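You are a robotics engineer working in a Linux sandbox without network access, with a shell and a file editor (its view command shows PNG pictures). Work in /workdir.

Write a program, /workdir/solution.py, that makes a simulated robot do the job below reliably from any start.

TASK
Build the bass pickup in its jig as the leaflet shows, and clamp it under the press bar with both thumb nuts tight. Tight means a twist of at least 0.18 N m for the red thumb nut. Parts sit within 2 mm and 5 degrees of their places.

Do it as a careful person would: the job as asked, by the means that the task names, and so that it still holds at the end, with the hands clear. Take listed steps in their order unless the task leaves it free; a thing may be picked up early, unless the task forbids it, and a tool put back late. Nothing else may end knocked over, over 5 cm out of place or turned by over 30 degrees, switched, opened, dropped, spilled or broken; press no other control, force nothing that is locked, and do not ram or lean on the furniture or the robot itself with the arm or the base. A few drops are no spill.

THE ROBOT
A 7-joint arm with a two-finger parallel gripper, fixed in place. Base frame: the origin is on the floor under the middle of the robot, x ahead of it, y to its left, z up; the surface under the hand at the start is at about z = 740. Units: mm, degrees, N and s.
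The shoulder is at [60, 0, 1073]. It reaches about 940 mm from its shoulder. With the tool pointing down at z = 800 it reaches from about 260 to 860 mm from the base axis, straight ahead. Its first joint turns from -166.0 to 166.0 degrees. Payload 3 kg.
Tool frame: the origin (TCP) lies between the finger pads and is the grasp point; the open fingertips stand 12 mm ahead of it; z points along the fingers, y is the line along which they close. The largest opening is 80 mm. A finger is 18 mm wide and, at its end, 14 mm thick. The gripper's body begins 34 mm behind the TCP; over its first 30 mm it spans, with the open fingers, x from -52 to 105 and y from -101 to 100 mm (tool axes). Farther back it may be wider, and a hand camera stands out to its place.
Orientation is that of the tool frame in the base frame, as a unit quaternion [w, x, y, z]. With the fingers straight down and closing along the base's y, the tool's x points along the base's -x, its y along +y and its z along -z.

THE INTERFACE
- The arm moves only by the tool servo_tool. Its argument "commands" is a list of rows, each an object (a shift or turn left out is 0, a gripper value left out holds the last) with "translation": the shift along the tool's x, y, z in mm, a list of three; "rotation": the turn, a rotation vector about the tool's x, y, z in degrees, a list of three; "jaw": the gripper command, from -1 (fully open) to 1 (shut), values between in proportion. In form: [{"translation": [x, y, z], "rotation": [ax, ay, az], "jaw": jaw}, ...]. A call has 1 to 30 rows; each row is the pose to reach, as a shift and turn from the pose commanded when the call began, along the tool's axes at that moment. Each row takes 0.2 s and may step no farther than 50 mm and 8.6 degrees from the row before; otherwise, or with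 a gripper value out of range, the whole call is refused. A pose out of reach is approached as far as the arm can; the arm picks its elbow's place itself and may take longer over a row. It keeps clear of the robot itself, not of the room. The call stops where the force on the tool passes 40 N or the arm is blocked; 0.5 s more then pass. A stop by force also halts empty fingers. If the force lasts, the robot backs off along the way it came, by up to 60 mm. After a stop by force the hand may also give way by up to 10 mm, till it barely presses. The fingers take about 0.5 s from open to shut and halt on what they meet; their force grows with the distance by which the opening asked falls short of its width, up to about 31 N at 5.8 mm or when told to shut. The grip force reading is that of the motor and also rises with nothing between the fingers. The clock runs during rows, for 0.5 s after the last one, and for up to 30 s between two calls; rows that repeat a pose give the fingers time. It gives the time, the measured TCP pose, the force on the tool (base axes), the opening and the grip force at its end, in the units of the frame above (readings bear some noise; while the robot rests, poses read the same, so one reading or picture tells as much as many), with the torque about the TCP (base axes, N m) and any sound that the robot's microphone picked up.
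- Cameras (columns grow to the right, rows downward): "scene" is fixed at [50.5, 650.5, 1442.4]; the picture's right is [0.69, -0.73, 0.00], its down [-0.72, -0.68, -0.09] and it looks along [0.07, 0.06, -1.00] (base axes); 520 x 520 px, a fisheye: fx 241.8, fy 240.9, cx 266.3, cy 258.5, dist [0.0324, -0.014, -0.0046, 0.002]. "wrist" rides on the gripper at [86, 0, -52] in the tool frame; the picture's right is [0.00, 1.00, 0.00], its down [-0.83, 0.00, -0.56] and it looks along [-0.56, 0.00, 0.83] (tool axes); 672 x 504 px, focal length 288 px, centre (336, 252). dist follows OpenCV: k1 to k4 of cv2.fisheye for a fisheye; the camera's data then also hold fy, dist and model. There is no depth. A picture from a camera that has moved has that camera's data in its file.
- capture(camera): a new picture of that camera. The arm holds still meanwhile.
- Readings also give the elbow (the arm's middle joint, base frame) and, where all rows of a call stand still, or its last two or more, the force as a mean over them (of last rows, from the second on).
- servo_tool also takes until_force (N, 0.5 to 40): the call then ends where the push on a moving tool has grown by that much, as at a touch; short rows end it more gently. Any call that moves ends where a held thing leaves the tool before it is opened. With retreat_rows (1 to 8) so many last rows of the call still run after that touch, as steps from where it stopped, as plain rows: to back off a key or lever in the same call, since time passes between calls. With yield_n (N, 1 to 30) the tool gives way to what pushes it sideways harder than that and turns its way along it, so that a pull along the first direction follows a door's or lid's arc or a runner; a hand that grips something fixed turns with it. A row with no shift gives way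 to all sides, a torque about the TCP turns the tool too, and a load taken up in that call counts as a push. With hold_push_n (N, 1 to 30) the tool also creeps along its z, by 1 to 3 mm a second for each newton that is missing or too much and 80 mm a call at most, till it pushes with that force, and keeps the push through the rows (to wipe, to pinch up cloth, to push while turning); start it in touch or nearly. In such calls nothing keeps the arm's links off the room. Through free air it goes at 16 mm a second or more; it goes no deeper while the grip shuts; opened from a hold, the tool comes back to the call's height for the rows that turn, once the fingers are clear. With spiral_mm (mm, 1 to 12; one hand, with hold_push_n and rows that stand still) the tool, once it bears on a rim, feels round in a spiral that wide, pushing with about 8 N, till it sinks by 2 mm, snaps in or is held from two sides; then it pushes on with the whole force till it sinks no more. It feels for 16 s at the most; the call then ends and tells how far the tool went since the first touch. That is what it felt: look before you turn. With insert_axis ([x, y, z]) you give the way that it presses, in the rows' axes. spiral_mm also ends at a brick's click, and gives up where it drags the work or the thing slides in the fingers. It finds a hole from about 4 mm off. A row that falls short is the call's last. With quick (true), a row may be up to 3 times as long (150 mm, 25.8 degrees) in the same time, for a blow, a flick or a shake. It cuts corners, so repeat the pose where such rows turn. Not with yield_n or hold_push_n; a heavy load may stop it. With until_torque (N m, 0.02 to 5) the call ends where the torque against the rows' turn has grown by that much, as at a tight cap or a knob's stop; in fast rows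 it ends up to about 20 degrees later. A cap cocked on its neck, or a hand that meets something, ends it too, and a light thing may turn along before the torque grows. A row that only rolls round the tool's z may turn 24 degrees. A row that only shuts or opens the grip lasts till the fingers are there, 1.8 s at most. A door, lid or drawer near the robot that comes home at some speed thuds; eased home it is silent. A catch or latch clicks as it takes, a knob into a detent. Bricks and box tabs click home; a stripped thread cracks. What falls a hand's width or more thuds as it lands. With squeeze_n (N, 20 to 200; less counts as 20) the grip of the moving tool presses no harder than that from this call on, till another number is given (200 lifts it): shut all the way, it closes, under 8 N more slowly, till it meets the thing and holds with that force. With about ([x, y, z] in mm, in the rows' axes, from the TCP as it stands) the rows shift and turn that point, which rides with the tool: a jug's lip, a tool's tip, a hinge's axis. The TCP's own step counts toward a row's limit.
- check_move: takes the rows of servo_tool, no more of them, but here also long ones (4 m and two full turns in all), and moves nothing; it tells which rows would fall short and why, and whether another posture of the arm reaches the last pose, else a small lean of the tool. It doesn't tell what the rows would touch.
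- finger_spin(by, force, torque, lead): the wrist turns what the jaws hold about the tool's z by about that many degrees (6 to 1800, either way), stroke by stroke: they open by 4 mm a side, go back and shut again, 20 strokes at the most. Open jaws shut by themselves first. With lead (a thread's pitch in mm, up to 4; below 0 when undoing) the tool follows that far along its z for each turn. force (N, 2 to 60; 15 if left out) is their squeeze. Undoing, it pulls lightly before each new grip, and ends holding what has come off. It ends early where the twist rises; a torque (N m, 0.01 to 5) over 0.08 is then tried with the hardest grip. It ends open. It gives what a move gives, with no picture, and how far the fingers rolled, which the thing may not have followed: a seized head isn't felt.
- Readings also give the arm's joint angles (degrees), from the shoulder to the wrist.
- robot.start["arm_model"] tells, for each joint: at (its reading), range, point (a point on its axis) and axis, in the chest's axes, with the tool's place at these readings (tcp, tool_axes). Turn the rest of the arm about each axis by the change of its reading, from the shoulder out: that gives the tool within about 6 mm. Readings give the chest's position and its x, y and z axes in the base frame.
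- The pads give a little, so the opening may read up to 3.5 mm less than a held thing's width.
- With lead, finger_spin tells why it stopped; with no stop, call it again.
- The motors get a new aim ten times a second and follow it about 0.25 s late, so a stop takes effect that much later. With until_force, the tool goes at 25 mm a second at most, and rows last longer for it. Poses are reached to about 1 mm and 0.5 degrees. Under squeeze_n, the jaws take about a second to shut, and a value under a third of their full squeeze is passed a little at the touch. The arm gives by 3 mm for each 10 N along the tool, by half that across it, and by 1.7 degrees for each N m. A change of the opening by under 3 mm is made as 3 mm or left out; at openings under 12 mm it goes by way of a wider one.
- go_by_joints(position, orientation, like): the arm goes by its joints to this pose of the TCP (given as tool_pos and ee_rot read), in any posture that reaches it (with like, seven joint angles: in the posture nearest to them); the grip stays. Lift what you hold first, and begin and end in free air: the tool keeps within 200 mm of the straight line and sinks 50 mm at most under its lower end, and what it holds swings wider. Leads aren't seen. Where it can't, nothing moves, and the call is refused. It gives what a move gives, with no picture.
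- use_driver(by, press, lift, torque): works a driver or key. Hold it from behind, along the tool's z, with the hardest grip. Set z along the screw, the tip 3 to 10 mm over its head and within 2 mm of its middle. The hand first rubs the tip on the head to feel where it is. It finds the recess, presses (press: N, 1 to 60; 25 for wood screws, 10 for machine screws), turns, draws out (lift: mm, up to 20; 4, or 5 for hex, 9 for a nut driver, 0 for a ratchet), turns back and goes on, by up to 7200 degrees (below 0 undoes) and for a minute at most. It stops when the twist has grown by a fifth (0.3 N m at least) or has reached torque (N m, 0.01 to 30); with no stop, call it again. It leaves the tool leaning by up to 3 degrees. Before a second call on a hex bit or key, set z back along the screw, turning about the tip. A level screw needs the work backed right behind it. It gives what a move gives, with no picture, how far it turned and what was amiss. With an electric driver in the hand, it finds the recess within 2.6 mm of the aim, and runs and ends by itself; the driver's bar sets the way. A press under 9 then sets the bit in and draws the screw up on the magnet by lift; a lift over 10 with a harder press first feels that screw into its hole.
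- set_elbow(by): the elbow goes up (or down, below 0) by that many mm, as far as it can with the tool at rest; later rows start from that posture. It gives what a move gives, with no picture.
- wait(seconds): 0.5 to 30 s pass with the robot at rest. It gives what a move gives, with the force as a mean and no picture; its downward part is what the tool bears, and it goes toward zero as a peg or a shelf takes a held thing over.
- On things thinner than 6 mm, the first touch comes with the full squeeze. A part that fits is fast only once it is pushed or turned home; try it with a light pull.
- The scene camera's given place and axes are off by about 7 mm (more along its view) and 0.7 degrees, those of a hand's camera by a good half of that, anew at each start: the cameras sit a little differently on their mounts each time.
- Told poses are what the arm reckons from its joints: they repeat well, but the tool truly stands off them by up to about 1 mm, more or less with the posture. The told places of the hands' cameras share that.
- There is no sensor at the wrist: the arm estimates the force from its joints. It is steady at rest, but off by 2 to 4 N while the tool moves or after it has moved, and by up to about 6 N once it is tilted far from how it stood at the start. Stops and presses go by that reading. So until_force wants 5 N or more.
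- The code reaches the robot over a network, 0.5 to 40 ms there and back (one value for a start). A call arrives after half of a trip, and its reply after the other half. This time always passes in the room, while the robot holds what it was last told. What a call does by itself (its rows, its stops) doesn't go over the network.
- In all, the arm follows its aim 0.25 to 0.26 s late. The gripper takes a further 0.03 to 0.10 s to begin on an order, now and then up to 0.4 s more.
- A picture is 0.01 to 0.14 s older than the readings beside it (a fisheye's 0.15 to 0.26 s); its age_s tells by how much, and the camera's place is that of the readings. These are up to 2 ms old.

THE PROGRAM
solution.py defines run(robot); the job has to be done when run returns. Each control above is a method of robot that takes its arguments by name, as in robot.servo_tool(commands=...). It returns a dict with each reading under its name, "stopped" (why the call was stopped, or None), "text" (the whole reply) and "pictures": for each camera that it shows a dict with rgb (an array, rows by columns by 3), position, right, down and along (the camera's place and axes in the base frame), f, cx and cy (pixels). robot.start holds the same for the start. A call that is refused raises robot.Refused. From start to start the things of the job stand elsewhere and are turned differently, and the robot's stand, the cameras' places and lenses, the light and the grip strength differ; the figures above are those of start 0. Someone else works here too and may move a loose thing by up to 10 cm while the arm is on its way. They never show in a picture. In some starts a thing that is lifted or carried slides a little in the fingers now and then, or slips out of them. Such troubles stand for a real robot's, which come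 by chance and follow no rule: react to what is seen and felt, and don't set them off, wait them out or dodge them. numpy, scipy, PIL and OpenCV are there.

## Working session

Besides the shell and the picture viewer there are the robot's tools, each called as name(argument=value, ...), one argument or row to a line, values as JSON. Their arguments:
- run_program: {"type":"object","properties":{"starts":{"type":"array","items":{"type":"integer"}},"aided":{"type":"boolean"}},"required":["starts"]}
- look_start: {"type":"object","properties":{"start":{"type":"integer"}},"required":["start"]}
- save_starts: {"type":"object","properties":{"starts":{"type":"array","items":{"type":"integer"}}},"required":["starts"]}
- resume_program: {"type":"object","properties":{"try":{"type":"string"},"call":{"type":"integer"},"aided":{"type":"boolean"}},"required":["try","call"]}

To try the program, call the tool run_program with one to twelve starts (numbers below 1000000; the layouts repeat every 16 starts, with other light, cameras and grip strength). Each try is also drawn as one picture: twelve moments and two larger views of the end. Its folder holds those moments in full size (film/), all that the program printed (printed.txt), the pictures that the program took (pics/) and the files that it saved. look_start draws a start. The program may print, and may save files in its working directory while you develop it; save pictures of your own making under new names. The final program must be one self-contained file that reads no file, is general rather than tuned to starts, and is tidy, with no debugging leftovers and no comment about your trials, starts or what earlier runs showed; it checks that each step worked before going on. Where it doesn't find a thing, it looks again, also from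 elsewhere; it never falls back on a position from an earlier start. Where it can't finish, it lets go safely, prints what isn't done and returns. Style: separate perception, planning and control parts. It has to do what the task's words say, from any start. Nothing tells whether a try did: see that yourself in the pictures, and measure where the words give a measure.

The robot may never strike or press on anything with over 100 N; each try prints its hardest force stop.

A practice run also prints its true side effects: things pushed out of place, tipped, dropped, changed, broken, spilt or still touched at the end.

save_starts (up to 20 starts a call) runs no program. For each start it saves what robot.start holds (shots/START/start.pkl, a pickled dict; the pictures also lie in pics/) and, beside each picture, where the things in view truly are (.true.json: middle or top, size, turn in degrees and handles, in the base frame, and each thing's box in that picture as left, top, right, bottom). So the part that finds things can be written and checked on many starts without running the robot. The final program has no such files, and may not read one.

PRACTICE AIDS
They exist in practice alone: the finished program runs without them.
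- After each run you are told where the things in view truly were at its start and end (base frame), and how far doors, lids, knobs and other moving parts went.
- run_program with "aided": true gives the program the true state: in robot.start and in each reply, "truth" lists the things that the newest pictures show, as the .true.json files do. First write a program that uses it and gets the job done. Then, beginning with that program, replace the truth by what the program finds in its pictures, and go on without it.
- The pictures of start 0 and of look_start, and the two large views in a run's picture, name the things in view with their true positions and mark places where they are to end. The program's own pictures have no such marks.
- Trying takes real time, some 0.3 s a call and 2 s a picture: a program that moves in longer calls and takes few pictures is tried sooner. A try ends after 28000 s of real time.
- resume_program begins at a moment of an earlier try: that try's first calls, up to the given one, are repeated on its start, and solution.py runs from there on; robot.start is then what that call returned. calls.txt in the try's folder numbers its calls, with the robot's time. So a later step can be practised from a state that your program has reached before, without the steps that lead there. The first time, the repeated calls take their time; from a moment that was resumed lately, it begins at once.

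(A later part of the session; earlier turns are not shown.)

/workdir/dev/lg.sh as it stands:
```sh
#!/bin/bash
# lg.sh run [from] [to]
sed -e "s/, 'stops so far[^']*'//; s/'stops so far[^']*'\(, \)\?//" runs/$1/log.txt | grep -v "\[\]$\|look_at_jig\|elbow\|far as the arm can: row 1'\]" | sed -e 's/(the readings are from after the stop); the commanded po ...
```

run_program(
  starts=[1,3,4,6,10,13],
  aided=true,
)

```text
start 1: the program ran to its end; ended at 1808 s after 1076 calls; force stops 1, the hardest at 40 N; side effects: none; picture: runs/053_start1/film.png
truly, at the start (base frame, mm): brass baseplate middle [714.0, 432.0, 746.0], turned 144.0 degrees; wound coil middle [458.0, 174.0, 747.0], turned -67.0 degrees; wound coil middle [720.0, 230.0, 747.0], turned 94.0 degrees; rod magnet middle [435.0, 77.0, 749.0], turned -83.0 degrees; rod magnet middle [633.0, -180.0, 749.0], turned -119.0 degrees; rod magnet middle [580.0, 315.0, 749.0], turned -26.0 degrees; rod magnet middle [586.0, -137.0, 749.0], turned -7.0 degrees; rod magnet middle [696.0, -257.0, 749.0], turned 19.0 degrees; rod magnet middle [697.0, -87.0, 749.0], turned 35.0 degrees; rod magnet middle [743.0, -68.0, 749.0], turned 117.0 degrees; rod magnet middle [436.0, -197.0, 749.0], turned -33.0 degrees; pickup cover shell middle [572.0, 530.0, 748.0], turned -131.0 degrees; press bar middle [852.0, -151.0, 746.0], turned -160.0 degrees; red thumb nut middle [494.0, -9.0, 747.0], turned -170.0 degrees; red thumb nut middle [554.0, 188.0, 747.0], turned -84.0 degrees; magnet holder middle [610.0, -25.0, 748.0], turned -90.0 degrees
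truly, at the end (base frame, mm): brass baseplate middle [645.0, 200.0, 762.0], turned 90.0 degrees; wound coil middle [657.0, 201.0, 766.0], turned -90.0 degrees; wound coil middle [635.0, 201.0, 766.0], turned 90.0 degrees; rod magnet middle [634.0, 173.0, 768.0], turned 102.0 degrees; rod magnet middle [657.0, 210.0, 768.0], turned 83.0 degrees; rod magnet middle [657.0, 229.0, 768.0], turned -36.0 degrees; rod magnet middle [635.0, 229.0, 768.0], turned 51.0 degrees; rod magnet middle [657.0, 191.0, 768.0], turned 33.0 degrees; rod magnet middle [635.0, 210.0, 768.0], turned 122.0 degrees; rod magnet middle [635.0, 191.0, 768.0], turned -135.0 degrees; rod magnet middle [657.0, 172.0, 768.0], turned 33.0 degrees; pickup cover shell middle [538.0, 200.0, 748.0], turned -91.0 degrees; press bar middle [852.0, -151.0, 746.0], turned -160.0 degrees; red thumb nut middle [476.0, 160.0, 747.0], turned 43.0 degrees; plate rest middle [585.0, 400.0, 745.0], turned -90.0 degrees; pickup leaflet middle [928.0, 252.0, 873.0], turned -89.0 degrees
Trying again: practice drop of the baseplate.
Trying again: practice drop of the coil.
Trying again: practice drop of the magnet.
Trying again: practice drop of the magnet.
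Trying again: practice drop of the magnet.
Trying again: practice drop of the magnet.
Trying again: a move fell short (stopped in row 4: the held thing left the tool; the commanded pose is now the measured one).
Trying again: practice drop of the magnet.
Trying again: practice drop of the cover.
Trying again: practice drop of the cover.
Trying again: the cover did not go in.
Trying again: the cover is not seen in the fingers.
Trying again: the cover is not seen in the fingers.
Trying again: the cover is not seen in the fingers.
Trying again: the cover is not seen in the fingers.
Trying again: the cover is not seen in the fingers.
Trying again: the cover is not seen in the fingers.
Stopped: the cover is not seen in the fingers. Not done: fit a cover (1), fit a press bar (1), fit a thumb nut (2), tighten a thumb nut (2).
real time 2885 s, 1076 calls, 301 pictures

start 3: the program ran to its end; ended at 1480 s after 905 calls; force stops 1, the hardest at 40 N; side effects: none; picture: runs/053_start3/film.png
truly, at the start (base frame, mm): brass baseplate middle [457.0, 257.0, 746.0], turned -97.0 degrees; wound coil middle [712.0, 493.0, 747.0], turned -90.0 degrees; rod magnet middle [905.0, 88.0, 749.0], turned -153.0 degrees; rod magnet middle [751.0, 394.0, 749.0], turned 77.0 degrees; rod magnet middle [724.0, 292.0, 749.0], turned 79.0 degrees; rod magnet middle [492.0, 175.0, 749.0], turned -50.0 degrees; rod magnet middle [599.0, 189.0, 749.0], turned -31.0 degrees; rod magnet middle [788.0, 42.0, 749.0], turned -4.0 degrees; rod magnet middle [773.0, 281.0, 749.0], turned 111.0 degrees; rod magnet middle [592.0, 417.0, 749.0], turned 165.0 degrees; pickup cover shell middle [567.0, 636.0, 748.0], turned 155.0 degrees; press bar middle [718.0, 65.0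, 746.0], turned -104.0 degrees; red thumb nut middle [648.0, -89.0, 747.0], turned 119.0 degrees; red thumb nut middle [475.0, 77.0, 747.0], turned 46.0 degrees; magnet holder middle [610.0, 75.0, 748.0], turned -90.0 degrees
truly, at the end (base frame, mm): brass baseplate middle [645.0, 300.0, 762.0], turned -90.0 degrees; pickup cover shell middle [645.0, 300.0, 767.0], turned 90.0 degrees; press bar middle [645.0, 301.0, 784.0], turned -90.0 degrees; plate rest middle [585.0, 500.0, 745.0], turned -90.0 degrees; pickup leaflet middle [910.0, 372.0, 873.0], turned -88.0 degrees; magnet holder middle [610.0, 75.0, 748.0], turned -90.0 degrees
Trying again: the baseplate no longer lies as it did.
Trying again: practice drop of the baseplate.
Trying again: practice drop of the coil.
Trying again: practice drop of the magnet.
Trying again: practice drop of the magnet.
Trying again: a move fell short (stopped in row 6: the held thing left the tool; the commanded pose is now the measured one).
Trying again: a move fell short (stopped in row 5: the held thing left the tool; the commanded pose is now the measured one).
Trying again: practice drop of the magnet.
Trying again: practice drop of the magnet.
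Trying again: a move fell short (stopped in row 6: the held thing left the tool; the commanded pose is now the measured one).
Trying again: practice drop of the magnet.
Trying again: practice drop of the cover.
Trying again: practice drop of the cover.
Trying again: the fingertips did not land on the cover.
Trying again: the fingertips did not land on the cover.
Trying again: practice drop of the press bar.
Stopped: practice ends here. Not done: fit a thumb nut (2), tighten a thumb nut (2).
real time 1492 s, 905 calls, 276 pictures

start 4: the program ran to its end; ended at 1405 s after 776 calls; force stops 0; side effects: none; picture: runs/053_start4/film.png
truly, at the start (base frame, mm): brass baseplate middle [498.0, 496.0, 746.0], turned -141.0 degrees; wound coil middle [753.0, 505.0, 747.0], turned -37.0 degrees; wound coil middle [548.0, 358.0, 747.0], turned 39.0 degrees; rod magnet middle [616.0, 273.0, 749.0], turned -154.0 degrees; rod magnet middle [785.0, 293.0, 749.0], turned 82.0 degrees; rod magnet middle [608.0, -11.0, 749.0], turned -98.0 degrees; rod magnet middle [614.0, 220.0, 749.0], turned -113.0 degrees; rod magnet middle [729.0, 218.0, 749.0], turned 114.0 degrees; rod magnet middle [542.0, 261.0, 749.0], turned -29.0 degrees; rod magnet middle [574.0, 162.0, 749.0], turned -127.0 degrees; rod magnet middle [804.0, 371.0, 749.0], turned 171.0 degrees; pickup cover shell middle [546.0, 683.0, 748.0], turned 172.0 degrees; press bar middle [780.0, 149.0, 746.0], turned -87.0 degrees; red thumb nut middle [510.0, 71.0, 747.0], turned -108.0 degrees
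truly, at the end (base frame, mm): brass baseplate middle [695.0, 350.0, 762.0], turned -90.0 degrees; wound coil middle [706.0, 350.0, 766.0], turned -90.0 degrees; wound coil middle [684.0, 350.0, 766.0], turned 90.0 degrees; rod magnet middle [684.0, 321.0, 768.0], turned -124.0 degrees; rod magnet middle [706.0, 340.0, 768.0], turned -12.0 degrees; rod magnet middle [707.0, 321.0, 768.0], turned -173.0 degrees; rod magnet middle [685.0, 379.0, 787.0], turned 26.0 degrees; rod magnet middle [684.0, 340.0, 768.0], turned 54.0 degrees; rod magnet middle [683.0, 360.0, 768.0], turned -45.0 degrees; rod magnet middle [683.0, 379.0, 768.0], turned -126.0 degrees; rod magnet middle [706.0, 359.0, 768.0], turned 82.0 degrees; pickup cover shell middle [546.0, 683.0, 748.0], turned 172.0 degrees; press bar middle [780.0, 149.0, 746.0], turned -87.0 degrees; red thumb nut middle [510.0, 71.0, 747.0], turned -108.0 degrees; plate rest middle [635.0, 550.0, 745.0], turned -90.0 degrees; pickup leaflet middle [942.0, 399.0, 873.0], turned -85.0 degrees
Trying again: practice drop of the baseplate.
Trying again: practice drop of the coil.
Trying again: practice drop of the magnet.
Trying again: practice drop of the magnet.
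Trying again: practice drop of the magnet.
Trying again: practice drop of the magnet.
Trying again: practice drop of the magnet.
Trying again: the magnet no longer lies as it did.
Stopped: no magnet is to be found. Not done: fit a magnet (1), fit a cover (1), fit a press bar (1), fit a thumb nut (2), tighten a thumb nut (2).
real time 1523 s, 776 calls, 262 pictures

start 6: the program ran to its end; ended at 1542 s after 863 calls; force stops 0; side effects: none; picture: runs/053_start6/film.png
truly, at the start (base frame, mm): brass baseplate middle [509.0, 302.0, 746.0], turned -169.0 degrees; wound coil middle [553.0, 393.0, 747.0], turned 143.0 degrees; wound coil middle [798.0, 405.0, 747.0], turned 68.0 degrees; rod magnet middle [660.0, -9.0, 749.0], turned 86.0 degrees; rod magnet middle [730.0, -86.0, 749.0], turned 82.0 degrees; rod magnet middle [787.0, 200.0, 749.0], turned -29.0 degrees; rod magnet middle [797.0, 106.0, 749.0], turned -124.0 degrees; rod magnet middle [614.0, 288.0, 749.0], turned -129.0 degrees; rod magnet middle [793.0, 274.0, 749.0], turned 168.0 degrees; rod magnet middle [794.0, 331.0, 749.0], turned 164.0 degrees; rod magnet middle [598.0, 85.0, 749.0], turned 124.0 degrees; press bar middle [530.0, 115.0, 746.0], turned -62.0 degrees; red thumb nut middle [753.0, -34.0, 747.0], turned -11.0 degrees; red thumb nut middle [788.0, 50.0, 747.0], turned 69.0 degrees; magnet holder middle [660.0, 125.0, 748.0], turned -90.0 degrees
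truly, at the end (base frame, mm): brass baseplate middle [695.0, 350.0, 762.0], turned 90.0 degrees; wound coil middle [683.0, 350.0, 766.0], turned 90.0 degrees; wound coil middle [706.0, 349.0, 766.0], turned 89.0 degrees; rod magnet middle [706.0, 321.0, 768.0], turned -34.0 degrees; rod magnet middle [706.0, 340.0, 768.0], turned 113.0 degrees; rod magnet middle [706.0, 359.0, 768.0], turned -172.0 degrees; rod magnet middle [683.0, 360.0, 768.0], turned -63.0 degrees; rod magnet middle [683.0, 321.0, 768.0], turned -169.0 degrees; rod magnet middle [683.0, 341.0, 768.0], turned -130.0 degrees; rod magnet middle [706.0, 378.0, 768.0], turned 105.0 degrees; rod magnet middle [683.0, 379.0, 768.0], turned -165.0 degrees; pickup cover shell middle [625.0, 357.0, 765.0], turned -92.0 degrees; press bar middle [530.0, 115.0, 746.0], turned -62.0 degrees; red thumb nut middle [753.0, -34.0, 747.0], turned -11.0 degrees; red thumb nut middle [788.0, 50.0, 747.0], turned 69.0 degrees; plate rest middle [635.0, 550.0, 745.0], turned -90.0 degrees
Trying again: practice drop of the baseplate.
Trying again: practice drop of the coil.
Trying again: practice drop of the magnet.
Trying again: practice drop of the magnet.
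Trying again: practice drop of the magnet.
Trying again: practice drop of the magnet.
Trying again: practice drop of the magnet.
Trying again: practice drop of the cover.
Trying again: practice drop of the cover.
Stopped: no cover is to be found. Not done: fit a cover (1), fit a press bar (1), fit a thumb nut (2), tighten a thumb nut (2).
real time 1657 s, 863 calls, 285 pictures

start 10: the program ran to its end; ended at 1551 s after 880 calls; force stops 0; side effects: none; picture: runs/053_start10/film.png
truly, at the start (base frame, mm): brass baseplate middle [714.0, 426.0, 746.0], turned -30.0 degrees; wound coil middle [697.0, 304.0, 747.0], turned -173.0 degrees; wound coil middle [732.0, 234.0, 747.0], turned -38.0 degrees; rod magnet middle [741.0, -103.0, 749.0], turned 27.0 degrees; rod magnet middle [633.0, -243.0, 749.0], turned 23.0 degrees; rod magnet middle [559.0, 138.0, 749.0], turned -42.0 degrees; rod magnet middle [674.0, -44.0, 749.0], turned 55.0 degrees; rod magnet middle [830.0, -164.0, 749.0], turned 77.0 degrees; rod magnet middle [472.0, 178.0, 749.0], turned -48.0 degrees; rod magnet middle [544.0, 24.0, 749.0], turned 139.0 degrees; rod magnet middle [406.0, -103.0, 749.0], turned 67.0 degrees; pickup cover shell middle [569.0, 434.0, 748.0], turned -143.0 degrees; press bar middle [810.0, -241.0, 746.0], turned -9.0 degrees; red thumb nut middle [446.0, -282.0, 747.0], turned 177.0 degrees; red thumb nut middle [750.0, 10.0, 747.0], turned -13.0 degrees; magnet holder middle [610.0, -125.0, 748.0], turned -90.0 degrees
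truly, at the end (base frame, mm): brass baseplate middle [645.0, 100.0, 762.0], turned -90.0 degrees; wound coil middle [634.0, 100.0, 766.0], turned -91.0 degrees; wound coil middle [656.0, 100.0, 766.0], turned 90.0 degrees; rod magnet middle [656.0, 72.0, 768.0], turned -57.0 degrees; rod magnet middle [635.0, 129.0, 768.0], turned 68.0 degrees; rod magnet middle [656.0, 91.0, 768.0], turned 167.0 degrees; rod magnet middle [634.0, 109.0, 768.0], turned -52.0 degrees; rod magnet middle [656.0, 128.0, 768.0], turned 111.0 degrees; rod magnet middle [634.0, 91.0, 768.0], turned -52.0 degrees; rod magnet middle [634.0, 72.0, 768.0], turned 169.0 degrees; rod magnet middle [656.0, 109.0, 768.0], turned -161.0 degrees; pickup cover shell middle [522.0, 103.0, 748.0], turned -92.0 degrees; press bar middle [810.0, -241.0, 746.0], turned -9.0 degrees; red thumb nut middle [446.0, -282.0, 747.0], turned 177.0 degrees; red thumb nut middle [750.0, 10.0, 747.0], turned -13.0 degrees; plate rest middle [585.0, 300.0, 745.0], turned -90.0 degrees
Trying again: practice drop of the baseplate.
Trying again: a move fell short (stopped in row 4: the held thing left the tool; the commanded pose is now the measured one).
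Trying again: practice drop of the coil.
Trying again: practice drop of the magnet.
Trying again: a move fell short (stopped in row 15: the held thing left the tool; the commanded pose is now the measured one).
Trying again: practice drop of the magnet.
Trying again: a move fell short (stopped in row 11: the held thing left the tool; the commanded pose is now the measured one).
Trying again: practice drop of the magnet.
Trying again: practice drop of the magnet.
Trying again: practice drop of the magnet.
Trying again: practice drop of the cover.
Stopped: no cover is to be found. Not done: fit a cover (1), fit a press bar (1), fit a thumb nut (2), tighten a thumb nut (2).
real time 1644 s, 880 calls, 280 pictures

start 13: the program ran to its end; ended at 1531 s after 825 calls; force stops 0; side effects: none; picture: runs/053_start13/film.png
truly, at the start (base frame, mm): brass baseplate middle [411.0, 568.0, 746.0], turned 79.0 degrees; wound coil middle [718.0, 408.0, 747.0], turned -89.0 degrees; wound coil middle [514.0, 429.0, 747.0], turned 172.0 degrees; rod magnet middle [442.0, 148.0, 749.0], turned -145.0 degrees; rod magnet middle [539.0, 296.0, 749.0], turned -176.0 degrees; rod magnet middle [445.0, 212.0, 749.0], turned -53.0 degrees; rod magnet middle [499.0, 114.0, 749.0], turned -109.0 degrees; rod magnet middle [754.0, 176.0, 749.0], turned 121.0 degrees; rod magnet middle [515.0, 164.0, 749.0], turned 169.0 degrees; rod magnet middle [643.0, -42.0, 749.0], turned 3.0 degrees; pickup cover shell middle [677.0, 556.0, 748.0], turned -157.0 degrees; press bar middle [700.0, 179.0, 746.0], turned -83.0 degrees; red thumb nut middle [708.0, 312.0, 747.0], turned -179.0 degrees; red thumb nut middle [676.0, 35.0, 747.0], turned -58.0 degrees
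truly, at the end (base frame, mm): brass baseplate middle [645.0, 400.0, 762.0], turned 90.0 degrees; wound coil middle [655.0, 400.0, 766.0], turned -90.0 degrees; wound coil middle [633.0, 400.0, 766.0], turned 90.0 degrees; rod magnet middle [656.0, 371.0, 768.0], turned -161.0 degrees; rod magnet middle [656.0, 428.0, 768.0], turned -39.0 degrees; rod magnet middle [633.0, 410.0, 768.0], turned 56.0 degrees; rod magnet middle [655.0, 391.0, 768.0], turned -160.0 degrees; rod magnet middle [634.0, 429.0, 768.0], turned -107.0 degrees; rod magnet middle [633.0, 371.0, 768.0], turned -179.0 degrees; rod magnet middle [633.0, 391.0, 768.0], turned 168.0 degrees; rod magnet middle [655.0, 409.0, 768.0], turned 119.0 degrees; pickup cover shell middle [578.0, 399.0, 765.0], turned 83.0 degrees; press bar middle [700.0, 179.0, 746.0], turned -83.0 degrees; red thumb nut middle [708.0, 312.0, 747.0], turned -179.0 degrees; red thumb nut middle [676.0, 35.0, 747.0], turned -58.0 degrees; plate rest middle [585.0, 600.0, 745.0], turned -90.0 degrees
Trying again: practice drop of the baseplate.
Trying again: the fingertips did not land on the baseplate.
Trying again: practice drop of the coil.
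Trying again: practice drop of the magnet.
Trying again: a move fell short (stopped in row 8: the held thing left the tool; the commanded pose is now the measured one).
Trying again: practice drop of the magnet.
Trying again: practice drop of the magnet.
Trying again: practice drop of the magnet.
Trying again: practice drop of the cover.
Stopped: no cover is to be found. Not done: fit a cover (1), fit a press bar (1), fit a thumb nut (2), tighten a thumb nut (2).
real time 1814 s, 825 calls, 266 pictures
```

```bash
cd /workdir; cat dev/x13.py | head -40; for s in 1 3 6 10 13; do W=120 dev/lg.sh 053_start$s | grep "DROP cover\|TRUE pickup cover" | sed 's/pickup cover shell \[[^]]*\]//' | tr '\n' ' '; echo; done; sed -n '/def lowest_pass/,/def free_place/p' src/40_plan.py
```

```text
# practice only: drops a nut again and again, so that it lands in all ways, and fetches it anew
def _nuts(robot, near):
    ts = [t for t in robot.capture(camera='wrist').get('truth', []) if 'nut' in t['name']]
    return [(t['tilt'], t['centre']) for t in sorted(ts, key=lambda t: math.dist(t['centre'][:2], near[:2]))][:1]
def _run(robot):
    job = Job(robot); arm = job.arm; job.take_stock(); bench = job.bench
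    rng = np.random.default_rng(int(arm.look().image.sum()) % 100000); count = [0]
    _take = job.take
    def take(thing, grasp):
        tilt = round(tilt_of(thing.pose)); r = _take(thing, grasp)
        print('  took', thing.shape.name, 'believed tilt', tilt, thing.pose[:2, 3].round(), 'lean', round(tilt_of(arm.pose @ POINT_DOWN)), r, flush=True)
        return r
    job.take = take
    def cycle():
        while job.mishaps: bench.add_strays(*job.mishaps.pop())
        job.fetch(NUT)
        print('fetched; truth', _nuts(robot, arm.pose[:3, 3]), flush=True)
        if count[0] >= 5: job.set_down(); return
        count[0] += 1
        goal = job.seat_of(STEPS[-1]) @ shift(z=20) @ inverse(job.held.pose)
        poses = job.planner().low_route(arm.pose, goal, swept_hand(arm.opening) + job.held.solids())
        i = int(rng.integers(max(1, len(poses) // 2))); arm.move(poses[:i + 1])
        for _ in range(50):
            p = arm.pose @ shift(); q = shift(z=rng.uniform(10, 30)) @ pointing_down(p[:3, 3], bearing_of(p) + rng.uniform(-60, 150), rng.uniform(-65, -45))
            if job.planner().leeway(q, 40) > 8 and job.planner().route(p, q, swept_hand(30) + job.held.solids()): break
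        job.go(q)
        swing = [q @ turn(y=-k * 7.0) for k in range(1, 4)] if rng.random() < 0.5 else [q @ shift(x=-4 * k, z=-4 * k) for k in range(1, 4)]
        rows = [{'translation': s[:3].tolist(), 'rotation': s[3:].tolist(), 'jaw': 0.0} for s in (step_between(arm.pose, t) for t in swing)]
        if min(job.planner().leeway(t, 40) for t in swing) < 5: rows = [{'jaw': 0.0}] * 3
        arm.read(robot.servo_tool(commands=rows)); arm.set_opening(0)
        print('dropped', _nuts(robot, arm.pose[:3, 3]), flush=True)
        raise Setback('practice drop')
    try: job.persist(cycle, attempts=14)
    except Stuck as s: print('STUCK', s)
    job.withdraw()
DROP cover jig frame [  1.2 -45.2  29.6] TRUE  jig frame [ -21.1 -108.6   -8.6] yaw -99.0 tilt 180 DROP cover jig frame [ -1.6 -11.2  30.2] TRUE  jig frame [ -1.2 -10.6  29.4] yaw -92.0 tilt 180 
DROP cover jig frame [ 2.5 55.8 29.2] TRUE  jig frame [10.8 63.9 -0.3] yaw 90.0 tilt 21 DROP cover jig frame [ 5.6 20.8 29.5] TRUE  jig frame [ 4.8 56.9  1.7] yaw 90.0 tilt 26 
DROP cover jig frame [ 2.6 56.  29.2] TRUE  jig frame [29.9 84.8 -8.3] yaw -112.0 tilt 0 DROP cover jig frame [-2.1 50.2 29.1] TRUE  jig frame [ 6.9 69.8  8.7] yaw -92.0 tilt 90 
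DROP cover jig frame [ 1.6 62.6 29.3] TRUE  jig frame [  3.2 123.1  -8.3] yaw -92.0 tilt 180 
DROP cover jig frame [ 2.2 35.5 29.8] TRUE  jig frame [-1.5 67.7  8.6] yaw 83.0 tilt 90 
    def lowest_pass(self, tool, solids):
        """The pose right over or under this one at which the solids are low and yet clear of all things, or None."""
        poses = (shift(z=height - self.height_of(tool, solids)) @ tool for height in (CARRY_HEIGHT, 45))
        return next((pose for pose in poses if self.passes([pose], solids, 7) and arm_joints(pose) is not None), None)

    def route_to_seat(self, start, goal, hand, held):
        """The least hazardous low route to the jig, or None. One that comes in across a long side passes no stud."""
        solids, ways = hand + held.solids(), [[]]
        for aside in (80, -80, 125, -125):
            abreast = shift(*goal[:3, 1] * (aside - step_between(goal, start)[1])) @ start
            stops = [self.lowest_pass(stop, solids) for stop in (abreast, goal @ shift(y=aside))]
            ways += [way for way in (stops, stops[1:]) if all(stop is not None for stop in way)]
        routes = [[self.low_route(a, b, solids) for a, b in itertools.pairwise([start, *way, goal])] for way in ways]
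        routes = [[tool for leg in legs for tool in leg + leg[-1:]] for legs in routes if None not in legs]
        return min(routes, key=lambda poses: self.hazard(poses, held), default=None)

    def free_place(self, held, tool, opening, outline, avoiding=()):
```

```bash
cd /workdir && ls && wc -l src/*.py && cat src/40_plan.py
```

```text
dev
pics
runs
shots
solution.py
src
start0
view
   345 src/00_head.py
   206 src/10_fit.py
   201 src/20_find.py
   332 src/25_things.py
    87 src/30_reach.py
   418 src/40_plan.py
   121 src/50_arm.py
   448 src/60_job.py
  2158 total


# How high above a part's foot the fingers end when it is taken to be fitted: low enough to hold it, high enough to
# set it in between its neighbours.
GRIP_HEIGHT = {PLATE: 0.6, COIL: 9.0, COIL_ON_EDGE: 9.0, MAGNET: 11.0, COVER: 6.0, BAR: 3.0, NUT: 4.5}
LEANS = (0, 10, -10, 20, -20, 28, -28, 35, -35, 45, -45)
LEAST_GAP = 1.5
ROOMY = 9.0                       # a wider gap than this is no better
MOST_LEAN = 31.0                  # leaning farther toward the camera, the hand would set it on the bench
LEAST_LEAN = -49.0                # leaning farther the other way, it would set its own body on the bench
NEAR = 220.0                      # parts this near to one that can't be got at are cleared away
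SAFE_HEIGHT = 27.0                # above the bench, a hand passes over any loose thing, wherever it has been put
CARRY_HEIGHT = SAFE_HEIGHT + 2
CARRY_PACE = 25.0                 # the longest step of a row with a part in the fingers


@dataclass
class Grasp:
    tool: np.ndarray              # in the part's frame
    opening: float


def finger_edge(point, yaw, lean):
    """The tool pose at which the lowest edge of the fingertips lies at this point."""
    return pointing_down(point, yaw, lean) @ shift(-9 * np.sign(lean), 0, -FINGERTIP)


def grip(shape, height, offset=0.0, lean=0.0, roll=0.0, spare=14.0):
    """A grasp across a part, at offset along it, whose fingers end at this height over its foot."""
    opening = 2 * shape.half[1] + spare
    tool = shift(offset) @ turn(x=roll) @ pointing_down((0, 0, 0), 0, lean) @ shift(z=6 - FINGERTIP)
    return Grasp(shift(z=height - lowest_point(hand_solids(tool, opening)[:2])) @ tool, opening)


@functools.cache
def fitting_grips(shape):
    """(drawback, grasp) pairs that are upright and near the middle, as fitting the part needs them."""
    return [(abs(x) + (14 - spare) / 2, grip(shape, GRIP_HEIGHT[shape], x, spare=spare))
            for x in (0, -3, 3) for spare in (14, 7)]


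@functools.cache
def moving_grips(shape, propped):
    """(drawback, grasp) pairs that are good enough to carry the part elsewhere."""
    if shape is PLATE:
        heights, leans, rolls = (-1.5 if propped else GRIP_HEIGHT[PLATE],), (0,), (0,)
    elif shape.round:
        heights, leans, rolls = (2.5, 7.0, shape.height - 5), LEANS, (0, -24, 24) if shape is MAGNET else (0,)
    else:
        most = math.degrees((shape.height - 6) / (2 * shape.half[1] + 22))
        heights, leans, rolls = (1.5, 5.0), LEANS, (0, -most / 2, most / 2, -most, most)
    offsets = (0, -4, 4) if shape.round else np.linspace(-1, 1, 7) * min(shape.half[0] - 12, 50)
    choices = [((abs(x) + abs(roll) * 2.7) / (1 if shape.round else 8) + abs(lean) / 4 + (14 - spare) / 2 + height / 8,
                grip(shape, height, x, lean, roll, spare))
               for height, x, lean, roll, spare in itertools.product(heights, offsets, leans, rolls, (14, 7))]
    return [(drawback, grasp) for drawback, grasp in choices
            if apply(grasp.tool, (0, 0, 6))[2] < max(shape.height + 1.5, 8)
            and Room(hand_solids(grasp.tool, 2 * shape.half[1])[:2]).lowest.max() < max(shape.height - 4, 1)]


@functools.cache
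def righting_grips():
    """(drawback, grasp) pairs for a fallen magnet, with the hand leaning along it far enough to stand it up."""
    return [((14 - spare) / 2 + 2 * height,
             Grasp(inverse(ON_ITS_SIDE) @ finger_edge((4.5, 0, height), 0, LEAST_LEAN), 2 * MAGNET.half[1] + spare))
            for spare in (14, 7) for height in (0.8, 2.4)]


@functools.cache
def fallen_grips(angles):
    """(drawback, grasp) pairs that carry a fallen magnet: by its sides at angle 0, else by its rims or ends."""
    grips, offsets = [], np.arange(-9, 10, 1.5)
    for angle, lean, height, x, spare in itertools.product(angles, LEANS[:7], (0.8, 2.4, 3), offsets, (14, 7)):
        along, across = np.abs(heading(angle)[:2])
        tool = inverse(ON_ITS_SIDE) @ turn(z=angle) @ finger_edge((x - 9 * np.sign(lean), 0, height), 0, lean)
        aside, _, depth = apply(inverse(tool), (0, 0, MAGNET.height / 2))
        on_the_pads = depth < FINGERTIP - 1.7 and abs(aside) < (9.1 if max(along, across) > 0.96 else 6.5)
        if on_the_pads and (angle == 0 or spare == 7):
            drawback = abs(x) + abs(lean) / 4 + 2 * height + (14 - spare) / 2
            grips.append((drawback, Grasp(tool, 19 * across + 9.5 * along + spare)))
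    return grips


@functools.cache
def tipped_grips(tilt, righting):
    """(drawback, grasp) pairs across the head of a tipped nut. Righting ones let the hand turn it up by a quarter."""
    nut, grips = Thing(NUT, tilted_nut(tilt)), []
    yaws, leans = range(0, 360, 15 if tilt == 180 else 180), (LEAST_LEAN, -20, 0, 20, MOST_LEAN)
    for yaw, lean, height, spare in itertools.product(yaws, leans, (0.8, 3.2), (14, 7)):
        opening = 2 * NUT.half[1] + spare
        tool = pointing_down(apply(nut.pose, NUT_HEAD), yaw, lean) @ shift(z=6 - FINGERTIP)
        tool = shift(z=max(0, height - lowest_point(hand_solids(tool, opening)[:2]))) @ tool
        if not righting or tilt_of(release_poses(as_gripped(nut, tool))[1]) < tilt - 45:
            grips.append((abs(lean + 15) / 8 + height + (14 - spare) / 2, Grasp(inverse(nut.pose) @ tool, opening)))
    return grips


def upright_grips(thing, table_z):
    """(drawback, grasp) pairs for a propped-up part with the hand upright and the raised edge still on the pad.

    Over anything but the bench, the fingertips keep a gap.
    """
    shape, foot_z = thing.shape, lowest_point(thing.solids())
    floor = table_z if foot_z < table_z + 3 else foot_z + 2.2
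    flat = level(*thing.pose[:2, 3], floor, yaw_of(thing.pose))
    grips = [(2 + abs(x) / 8 + (14 - spare) / 2, grip(shape, 0.6, x, spare=spare))
             for x in np.linspace(-1, 1, 9) * max(0, shape.half[0] - 12) for spare in (14, 7)]
    return [(drawback, Grasp(inverse(thing.pose) @ flat @ grasp.tool, grasp.opening)) for drawback, grasp in grips
            if all(apply(thing.pose, (grasp.tool[0, 3], side * shape.half[1], 0))[2] < floor + 17 for side in SIDES)]


def alike(thing, tool):
    """The tool poses, in the part's frame, that grip it in the same way as this one."""
    if thing.fallen:
        return [tool, END_FOR_END @ tool]
    if thing.tipped:
        return [tool]
    if thing.shape.round:
        return [turn(z=yaw) @ tool for yaw in range(0, 360, 15)]
    return [tool, tool @ turn(z=180)]


def as_gripped(thing, tool):
    """The part in the tool frame, once the pads have centred it and turned it square to them."""
    hold = inverse(tool) @ thing.pose
    if thing.fallen:
        hold = shift(y=-apply(hold, (0, 0, MAGNET.height / 2))[1]) @ hold
        return Thing(MAGNET, hold if hold[1, 1] > 0 else hold @ END_FOR_END)
    up = unit(hold[:3, 2] * [1, 0, 1]) if thing.shape.round else hold[:3, 2]
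    along = unit(np.cross([0, 1, 0], up))
    height = np.clip(apply(inverse(hold), (0, 0, 6))[2], 0, thing.shape.height)
    between_pads = apply(hold, (0, 0, height)) * [1, 0, 1]
    return Thing(thing.shape, frame(between_pads - height * up, np.c_[along, np.cross(up, along), up]))


def held_crosswise(held):
    return held.shape is MAGNET and abs(held.pose[1, 2]) > 0.15


def release_poses(held):
    """How a held part is let go over a level spot, and how it then comes to rest.

    A part that is a little aslant settles by itself. Where the hand can't lean far enough to stand it up, a magnet is
    laid down, and a nut is set on its rim or else on its head.
    """
    lean = math.degrees(math.atan2(held.pose[2, 0], -held.pose[2, 2]))
    if held.shape is NUT:
        for tilt in (0, 90, -90, 180):
            beyond = wrap(lean - tilt) - np.clip(wrap(lean - tilt), LEAST_LEAN, MOST_LEAN)
            if abs(beyond) < 15:
                return tilted_nut(tilt + beyond), turn(z=180 * (tilt < 0)) @ tilted_nut(abs(tilt))
    beyond, aslant = lean % 360 - MOST_LEAN, shift()
    if held.shape is MAGNET and 15 < beyond < 120 or held_crosswise(held):
        return ON_ITS_SIDE, ON_ITS_SIDE
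    if held.shape is MAGNET and 0 < beyond <= 15:
        aslant = turn(y=beyond)
    if held.shape is PLATE:
        aslant = turn(x=-math.degrees(math.asin(held.pose[1, 2])))
    return shift(z=-lowest_point(Thing(held.shape, aslant).solids())) @ aslant, shift()


def fit_for_fitting(held):
    """Whether a part is held upright, near its middle and high enough to be set into its seat."""
    tool = inverse(held.pose)
    tips = apply(tool, (0, 0, FINGERTIP))
    return (tilt_of(tool @ POINT_DOWN) < 4 and abs(tips[0]) < 5.5
            and GRIP_HEIGHT[held.shape] - (1.2 if held.shape is PLATE else 2.5) < tips[2] < held.shape.height)


class Planner:
    """Plans moves among the things that stay where they are."""

    def __init__(self, things, table_z):
        self.things, self.table_z = things, table_z
        self.room = Room(solids_of(things))

    def leeway(self, tool, opening):
        """How clear the hand is at this pose, coming from above; below zero where it can't get there."""
        hand = Room(hand_solids(tool, opening))
        if hand.lowest[:2].min() < self.table_z or hand.lowest[2:].min() < self.table_z + 4:
            return -1.0
        gap = hand.clearance(self.room, ROOMY)
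        column = (shift(z=height) @ tool for height in np.linspace(0, SAFE_HEIGHT + 3, 4))
        if gap > 0 and -105 < to_polar(tool)[5] < 195 and all(arm_joints(pose) is not None for pose in column):
            return gap
        return -1.0

    def over(self, tool, opening, thing):
        """The tool pose raised until the fingers are just clear of the thing and of any other loose one."""
        top = max(apply(pose, corners(a_box))[:, 2].max() for pose, a_box in thing.solids())
        return shift(z=max(top + 6, self.table_z + SAFE_HEIGHT) - lowest_point(hand_solids(tool, opening))) @ tool

    def best_grasp(self, thing, choices, least=LEAST_GAP):
        """Of these (drawback, grasp) pairs, each turned every way that the part allows, the roomiest, or None."""
        best, best_merit = None, -math.inf
        for drawback, grasp in sorted(choices, key=lambda choice: choice[0]):
            if best_merit >= ROOMY - drawback - 1:
                break
            for tool in alike(thing, grasp.tool):
                leeway = self.leeway(thing.pose @ tool, grasp.opening)
                merit = leeway - drawback - abs(to_polar(thing.pose @ tool)[5] - 70) / 150
                if (leeway >= least and merit > best_merit
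                        and arm_joints(self.over(thing.pose @ tool, grasp.opening, thing)) is not None):
                    best, best_merit = Grasp(tool, grasp.opening), merit
        return best

    def fitting_grasp(self, thing, least=LEAST_GAP):
        """A grasp with which the part can be fitted or, if it has fallen over, turned up. Or None."""
        if thing.fallen:
            return self.best_grasp(thing, righting_grips(), least)
        if thing.tipped:
            return self.best_grasp(thing, tipped_grips(round(tilt_of(thing.pose)), True), least)
        return self.best_grasp(thing, fitting_grips(thing.shape), least) if tilt_of(thing.pose) < 3 else None

    def moving_grasp(self, thing, least=LEAST_GAP):
        """A grasp with which the part can be carried elsewhere, or None."""
        if thing.fallen:
            return (self.best_grasp(thing, fallen_grips((0,)), least)
                    or self.best_grasp(thing, fallen_grips(range(15, 170, 5)), least))
        if thing.tipped:
            return self.best_grasp(thing, tipped_grips(round(tilt_of(thing.pose)), False), least)
        propped = tilt_of(thing.pose) > 3
        upright = upright_grips(thing, self.table_z) if propped or thing.shape is PLATE else []
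        return self.best_grasp(thing, moving_grips(thing.shape, propped) + upright, least)

    def lowest_hold(self, held, seat):
        """How high over its seat the held part is when the fingers can go no lower."""
        if held.shape is PLATE:
            return 0.0
        opening, tool = 2 * held.shape.half[1] + 6, seat @ inverse(held.pose)
        return next((height for height in np.arange(0, 30, 0.25)
                     if Room(hand_solids(shift(z=height) @ tool, opening)).clearance(self.room) > 0.5), math.inf)

    def height_of(self, tool, solids):
        """How high over the bench the solids, which are given in the tool frame, are at this pose."""
        return lowest_point(riding_with(tool, solids)) - self.table_z

    def passes(self, poses, solids, least):
        """Whether at all the poses the solids are higher than any loose thing, and keep this gap to all things."""
        return all(self.height_of(tool, solids) > SAFE_HEIGHT - 4
                   and Room(riding_with(tool, solids)).clearance(self.room) > least for tool in poses)

    def route(self, start, goal, solids, pace=ROW_SHIFT):
        """Poses from start to goal: up, round the base and down, if possible with the arm at ease. Or None."""
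        def raised(tool):
            polar = to_polar(tool)
            polar[2] += max(0, height - self.height_of(tool, solids))
            return [polar, np.r_[polar[0] + aside * (polar[1] > radius), min(polar[1], radius), polar[2:]]]

        found = None
        gaps, radii = ((5, 0), (1.2, -8), (1.2, 8)), (math.inf, 760, 700, 600, 500)
        heights, upright_stops = (CARRY_HEIGHT, 45, 75, 130), ((), (2,), (3,), (2, 3))
        for (least, aside), radius, height, upright in itertools.product(gaps, radii, heights, upright_stops):
            stops = [to_polar(start), *raised(start), *raised(goal)[::-1], to_polar(goal)]
            for k in upright:
                stops[k] = stops[k] * [1, 1, 1, 0, 0, 1]
            legs = [sweep(a, b, 12) for a, b in itertools.pairwise(stops)]
            at_ease = [arm_joints(tool, 0.5) is not None for tool in itertools.chain([start], *legs)]
            easy = at_ease == sorted(at_ease)
            if (easy or found is None) and at_ease[-1] and self.passes(itertools.chain(*legs[1:-1]), solids, least):
                found = [tool for a, b in itertools.pairwise(stops) for tool in sweep(a, b, pace)]
                if easy:
                    break
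        return found

    def low_route(self, start, goal, solids):
        """A route that keeps low until something is in the way, so that a part that slips has not far to fall."""
        way, low = self.route(start, goal, solids, CARRY_PACE), [start]
        for tool in way or ():
            tool = shift(z=CARRY_HEIGHT - self.height_of(tool, solids)) @ tool
            if arm_joints(tool, 0.5) is None or not self.passes(line(low[-1], tool, 12), solids, 7):
                break
            if np.abs(step_between(low[-1], tool)).max() > 1.5:
                low += line(low[-1], tool)
        rest = len(low) > 2 and self.route(low[-2], goal, solids, CARRY_PACE)
        return low[1:-1] + rest if rest else way

    def hazard(self, poses, held):
        """How badly the held part could land from these poses: the higher the worse, and worse near other things."""
        heights = [self.height_of(tool, held.solids()) for tool in poses]
        landed = [Room(riding_with(shift(z=-height) @ tool, held.solids())) for height, tool in zip(heights, poses)]
        return sum((height / CARRY_HEIGHT) ** 2 + np.interp(place.clearance(self.room, 40), (-5, 0, 40), (3, 2, 0))
                   for height, place in zip(heights, landed))

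    def lowest_pass(self, tool, solids):
        """The pose right over or under this one at which the solids are low and yet clear of all things, or None."""
        poses = (shift(z=height - self.height_of(tool, solids)) @ tool for height in (CARRY_HEIGHT, 45))
        return next((pose for pose in poses if self.passes([pose], solids, 7) and arm_joints(pose) is not None), None)

    def route_to_seat(self, start, goal, hand, held):
        """The least hazardous low route to the jig, or None. One that comes in across a long side passes no stud."""
        solids, ways = hand + held.solids(), [[]]
        for aside in (80, -80, 125, -125):
            abreast = shift(*goal[:3, 1] * (aside - step_between(goal, start)[1])) @ start
            stops = [self.lowest_pass(stop, solids) for stop in (abreast, goal @ shift(y=aside))]
            ways += [way for way in (stops, stops[1:]) if all(stop is not None for stop in way)]
        routes = [[self.low_route(a, b, solids) for a, b in itertools.pairwise([start, *way, goal])] for way in ways]
        routes = [[tool for leg in legs for tool in leg + leg[-1:]] for legs in routes if None not in legs]
        return min(routes, key=lambda poses: self.hazard(poses, held), default=None)

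    def free_place(self, held, tool, opening, outline, avoiding=()):
        """A near spot within the outline at which the held part can be set down and taken again, or None."""
        released, resting = release_poses(held)
        grid = [level(x, y, self.table_z) for x in range(0, 900, 20) for y in range(-600, 900, 20)
                if cv2.pointPolygonTest(outline, (x, y), True) > 0.5 * held.shape.half[0]]
        for middle in sorted(grid, key=lambda middle: distance(middle, tool)):
            if (not 400 < radius_of(middle) < 770 or Room([(middle, slab(30, 30, 0, 19))]).clearance(self.room) < 0
                    or any(distance(middle, thing.pose) < NEAR + 30 for thing in avoiding)):
                continue
            spots = [middle @ turn(z=yaw) for yaw in range(0, 360, 30)]
            spots.sort(key=lambda spot: angle_between(tool @ held.pose, spot @ released))
            for spot in spots:
                hand, placed = spot @ released @ inverse(held.pose), Thing(held.shape, spot @ resting)
                rolled = [Thing(held.shape, spot @ turn(z=angle) @ resting) for angle in (-15, 15) if placed.fallen]
                lift = shift(z=max(0, self.table_z + 0.3 - lowest_point(hand_solids(hand, opening)[:2])))
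                if (self.leeway(lift @ hand, opening) > 6 and Room(placed.solids()).clearance(self.room) > 15
                        and all(self.fitting_grasp(thing, 8) for thing in [placed] + rolled)):
                    return lift @ spot
        return None

    def slides(self, thing):
        """The ways along which a flat part can slide over the bench, as lists of shifts, the shortest first."""
        def gap(things, move):
            flat = Thing(thing.shape, level(*thing.pose[:2, 3] + move, self.table_z, yaw_of(thing.pose)))
            return Room(flat.solids()[:1]).clearance(things)

        room = Room(solids_of(other for other in self.things if gap(Room(other.solids()), 0) > -1))
        least = min(5.0, gap(room, 0) - 0.5)
        steps = [step for step in itertools.product((-8, 0, 8), repeat=2) if any(step)]
        queue, reached = [(0.0, [(0, 0)], None)], set()
        while queue:
            cost, way, last = heapq.heappop(queue)
            if way[-1] not in reached and cost < 350:
                reached.add(way[-1])
                beside = gap(room, way[-1])
                if beside > least:
                    if gap(self.room, way[-1]) > 8:
                        yield np.array(way, float)
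                    for step in steps:
                        more = math.hypot(*step) + max(0, 12 - beside) + 6 * (step != last)
                        heapq.heappush(queue, (cost + more, way + [(way[-1][0] + step[0], way[-1][1] + step[1])], step))

    def drag(self, thing):
        """Poses for the shut fingertips that slide a flat part to where it can be taken, or None."""
        ways = [way for way in self.slides(thing) if len(way) > 1]
        aims = (self.fitting_grasp, 5, 775), (self.moving_grasp, 5, 850), (self.moving_grasp, 3, 850)
        for grasp_at, least, farthest in aims:
            tried = []
            for way in ways:
                there = Thing(thing.shape, level(*thing.pose[:2, 3] + way[-1], self.table_z, yaw_of(thing.pose)))
                if radius_of(there.pose) < farthest and all(math.dist(way[-1], end) > len(tried) / 2 for end in tried):
                    tried.append(way[-1])
                    poses = grasp_at(there, least) and self.pressing(thing, way)
                    if poses:
                        return poses
        return None

    def topple(self, thing):
        """Poses for the shut fingertips that draw the top of a coil on its edge aside until it falls flat, or None."""
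        half, height = thing.shape.half[1], thing.shape.height
        for side, yaw in itertools.product(SIDES, (90, -90)):
            flat = Thing(COIL, thing.pose @ shift(y=side * (half + height / 2)))
            poses = [finger_edge(apply(thing.pose, (0, side * (half + 5 + y), height)), yaw_of(thing.pose) + yaw, 0)
                     for y in (0, 22)]
            if (Room(flat.solids()).clearance(self.room) > 5
                    and all(self.leeway(shift(z=2 - height) @ tool, 0) > 2 for tool in poses)):
                return poses
        return None

    def pressing(self, thing, way):
        """Poses for the shut fingertips on a part's top as it slides that way, with the least lean, or None."""
        offsets = (0,) if thing.shape.round else np.array([0, -0.3, 0.3, -0.55, 0.55]) * thing.shape.half[0]
        for lean, x, yaw in itertools.product(LEANS, offsets, (0, 180, 45, -45, 135, 90)):
            points = apply(thing.pose, (x, 0, thing.shape.height)) + np.pad(way, ((0, 0), (0, 1)))
            poses = [finger_edge(point, bearing_of(thing.pose) + yaw, lean) for point in points]
            if all(self.leeway(shift(z=-1) @ tool, 0) > 2 for tool in poses):
                return poses
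        return None


@dataclass
class Move:
    """What to do with a loose part: take it with a grasp, or drag it through some poses."""
    thing: Thing
    grasp: Grasp = None
    poses: list = None


def move_for(bench, things):
    """The easiest move that gets one of these things, or that gets it to where it can be taken. Or None."""
    planners = [(thing, Planner(bench.things(thing), bench.table_z)) for thing in things]
    for thing, planner in planners:
        poses = thing.shape is COIL_ON_EDGE and not bench.on_top_of_something(thing) and planner.topple(thing)
        if poses:
            return Move(thing, poses=poses)
    for choose, (thing, planner) in itertools.product((Planner.fitting_grasp, Planner.moving_grasp), planners):
        grasp = choose(planner, thing)
        if grasp:
            return Move(thing, grasp=grasp)
    for thing, planner in planners:
        flat = thing.shape not in (MAGNET, COIL_ON_EDGE) and not thing.tipped
        poses = flat and not bench.on_top_of_something(thing) and planner.drag(thing)
        if poses:
            return Move(thing, poses=poses)
    return None


def next_move(bench, shape):
    """The next move toward getting a part of this shape, if need be by clearing its neighbours away. Or None.

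    Parts that lie or lean on other things come first, as they may hide or block them.
    """
    wanted = sorted(bench.lying_about(shape), key=lambda thing: distance(thing.pose, bench.jig.pose))
    others = sorted((other for other in bench.loose if other.shape in PARTS and other not in wanted),
                    key=lambda other: distance(other.pose, wanted[0].pose))
    strays = [thing for thing in bench.loose if bench.on_top_of_something(thing) or 6 < tilt_of(thing.pose) < 80]
    groups = [strays, wanted] + [[other] for other in others if distance(other.pose, wanted[0].pose) < NEAR]
    return next(filter(None, (move_for(bench, things) for things in groups)), None)
```

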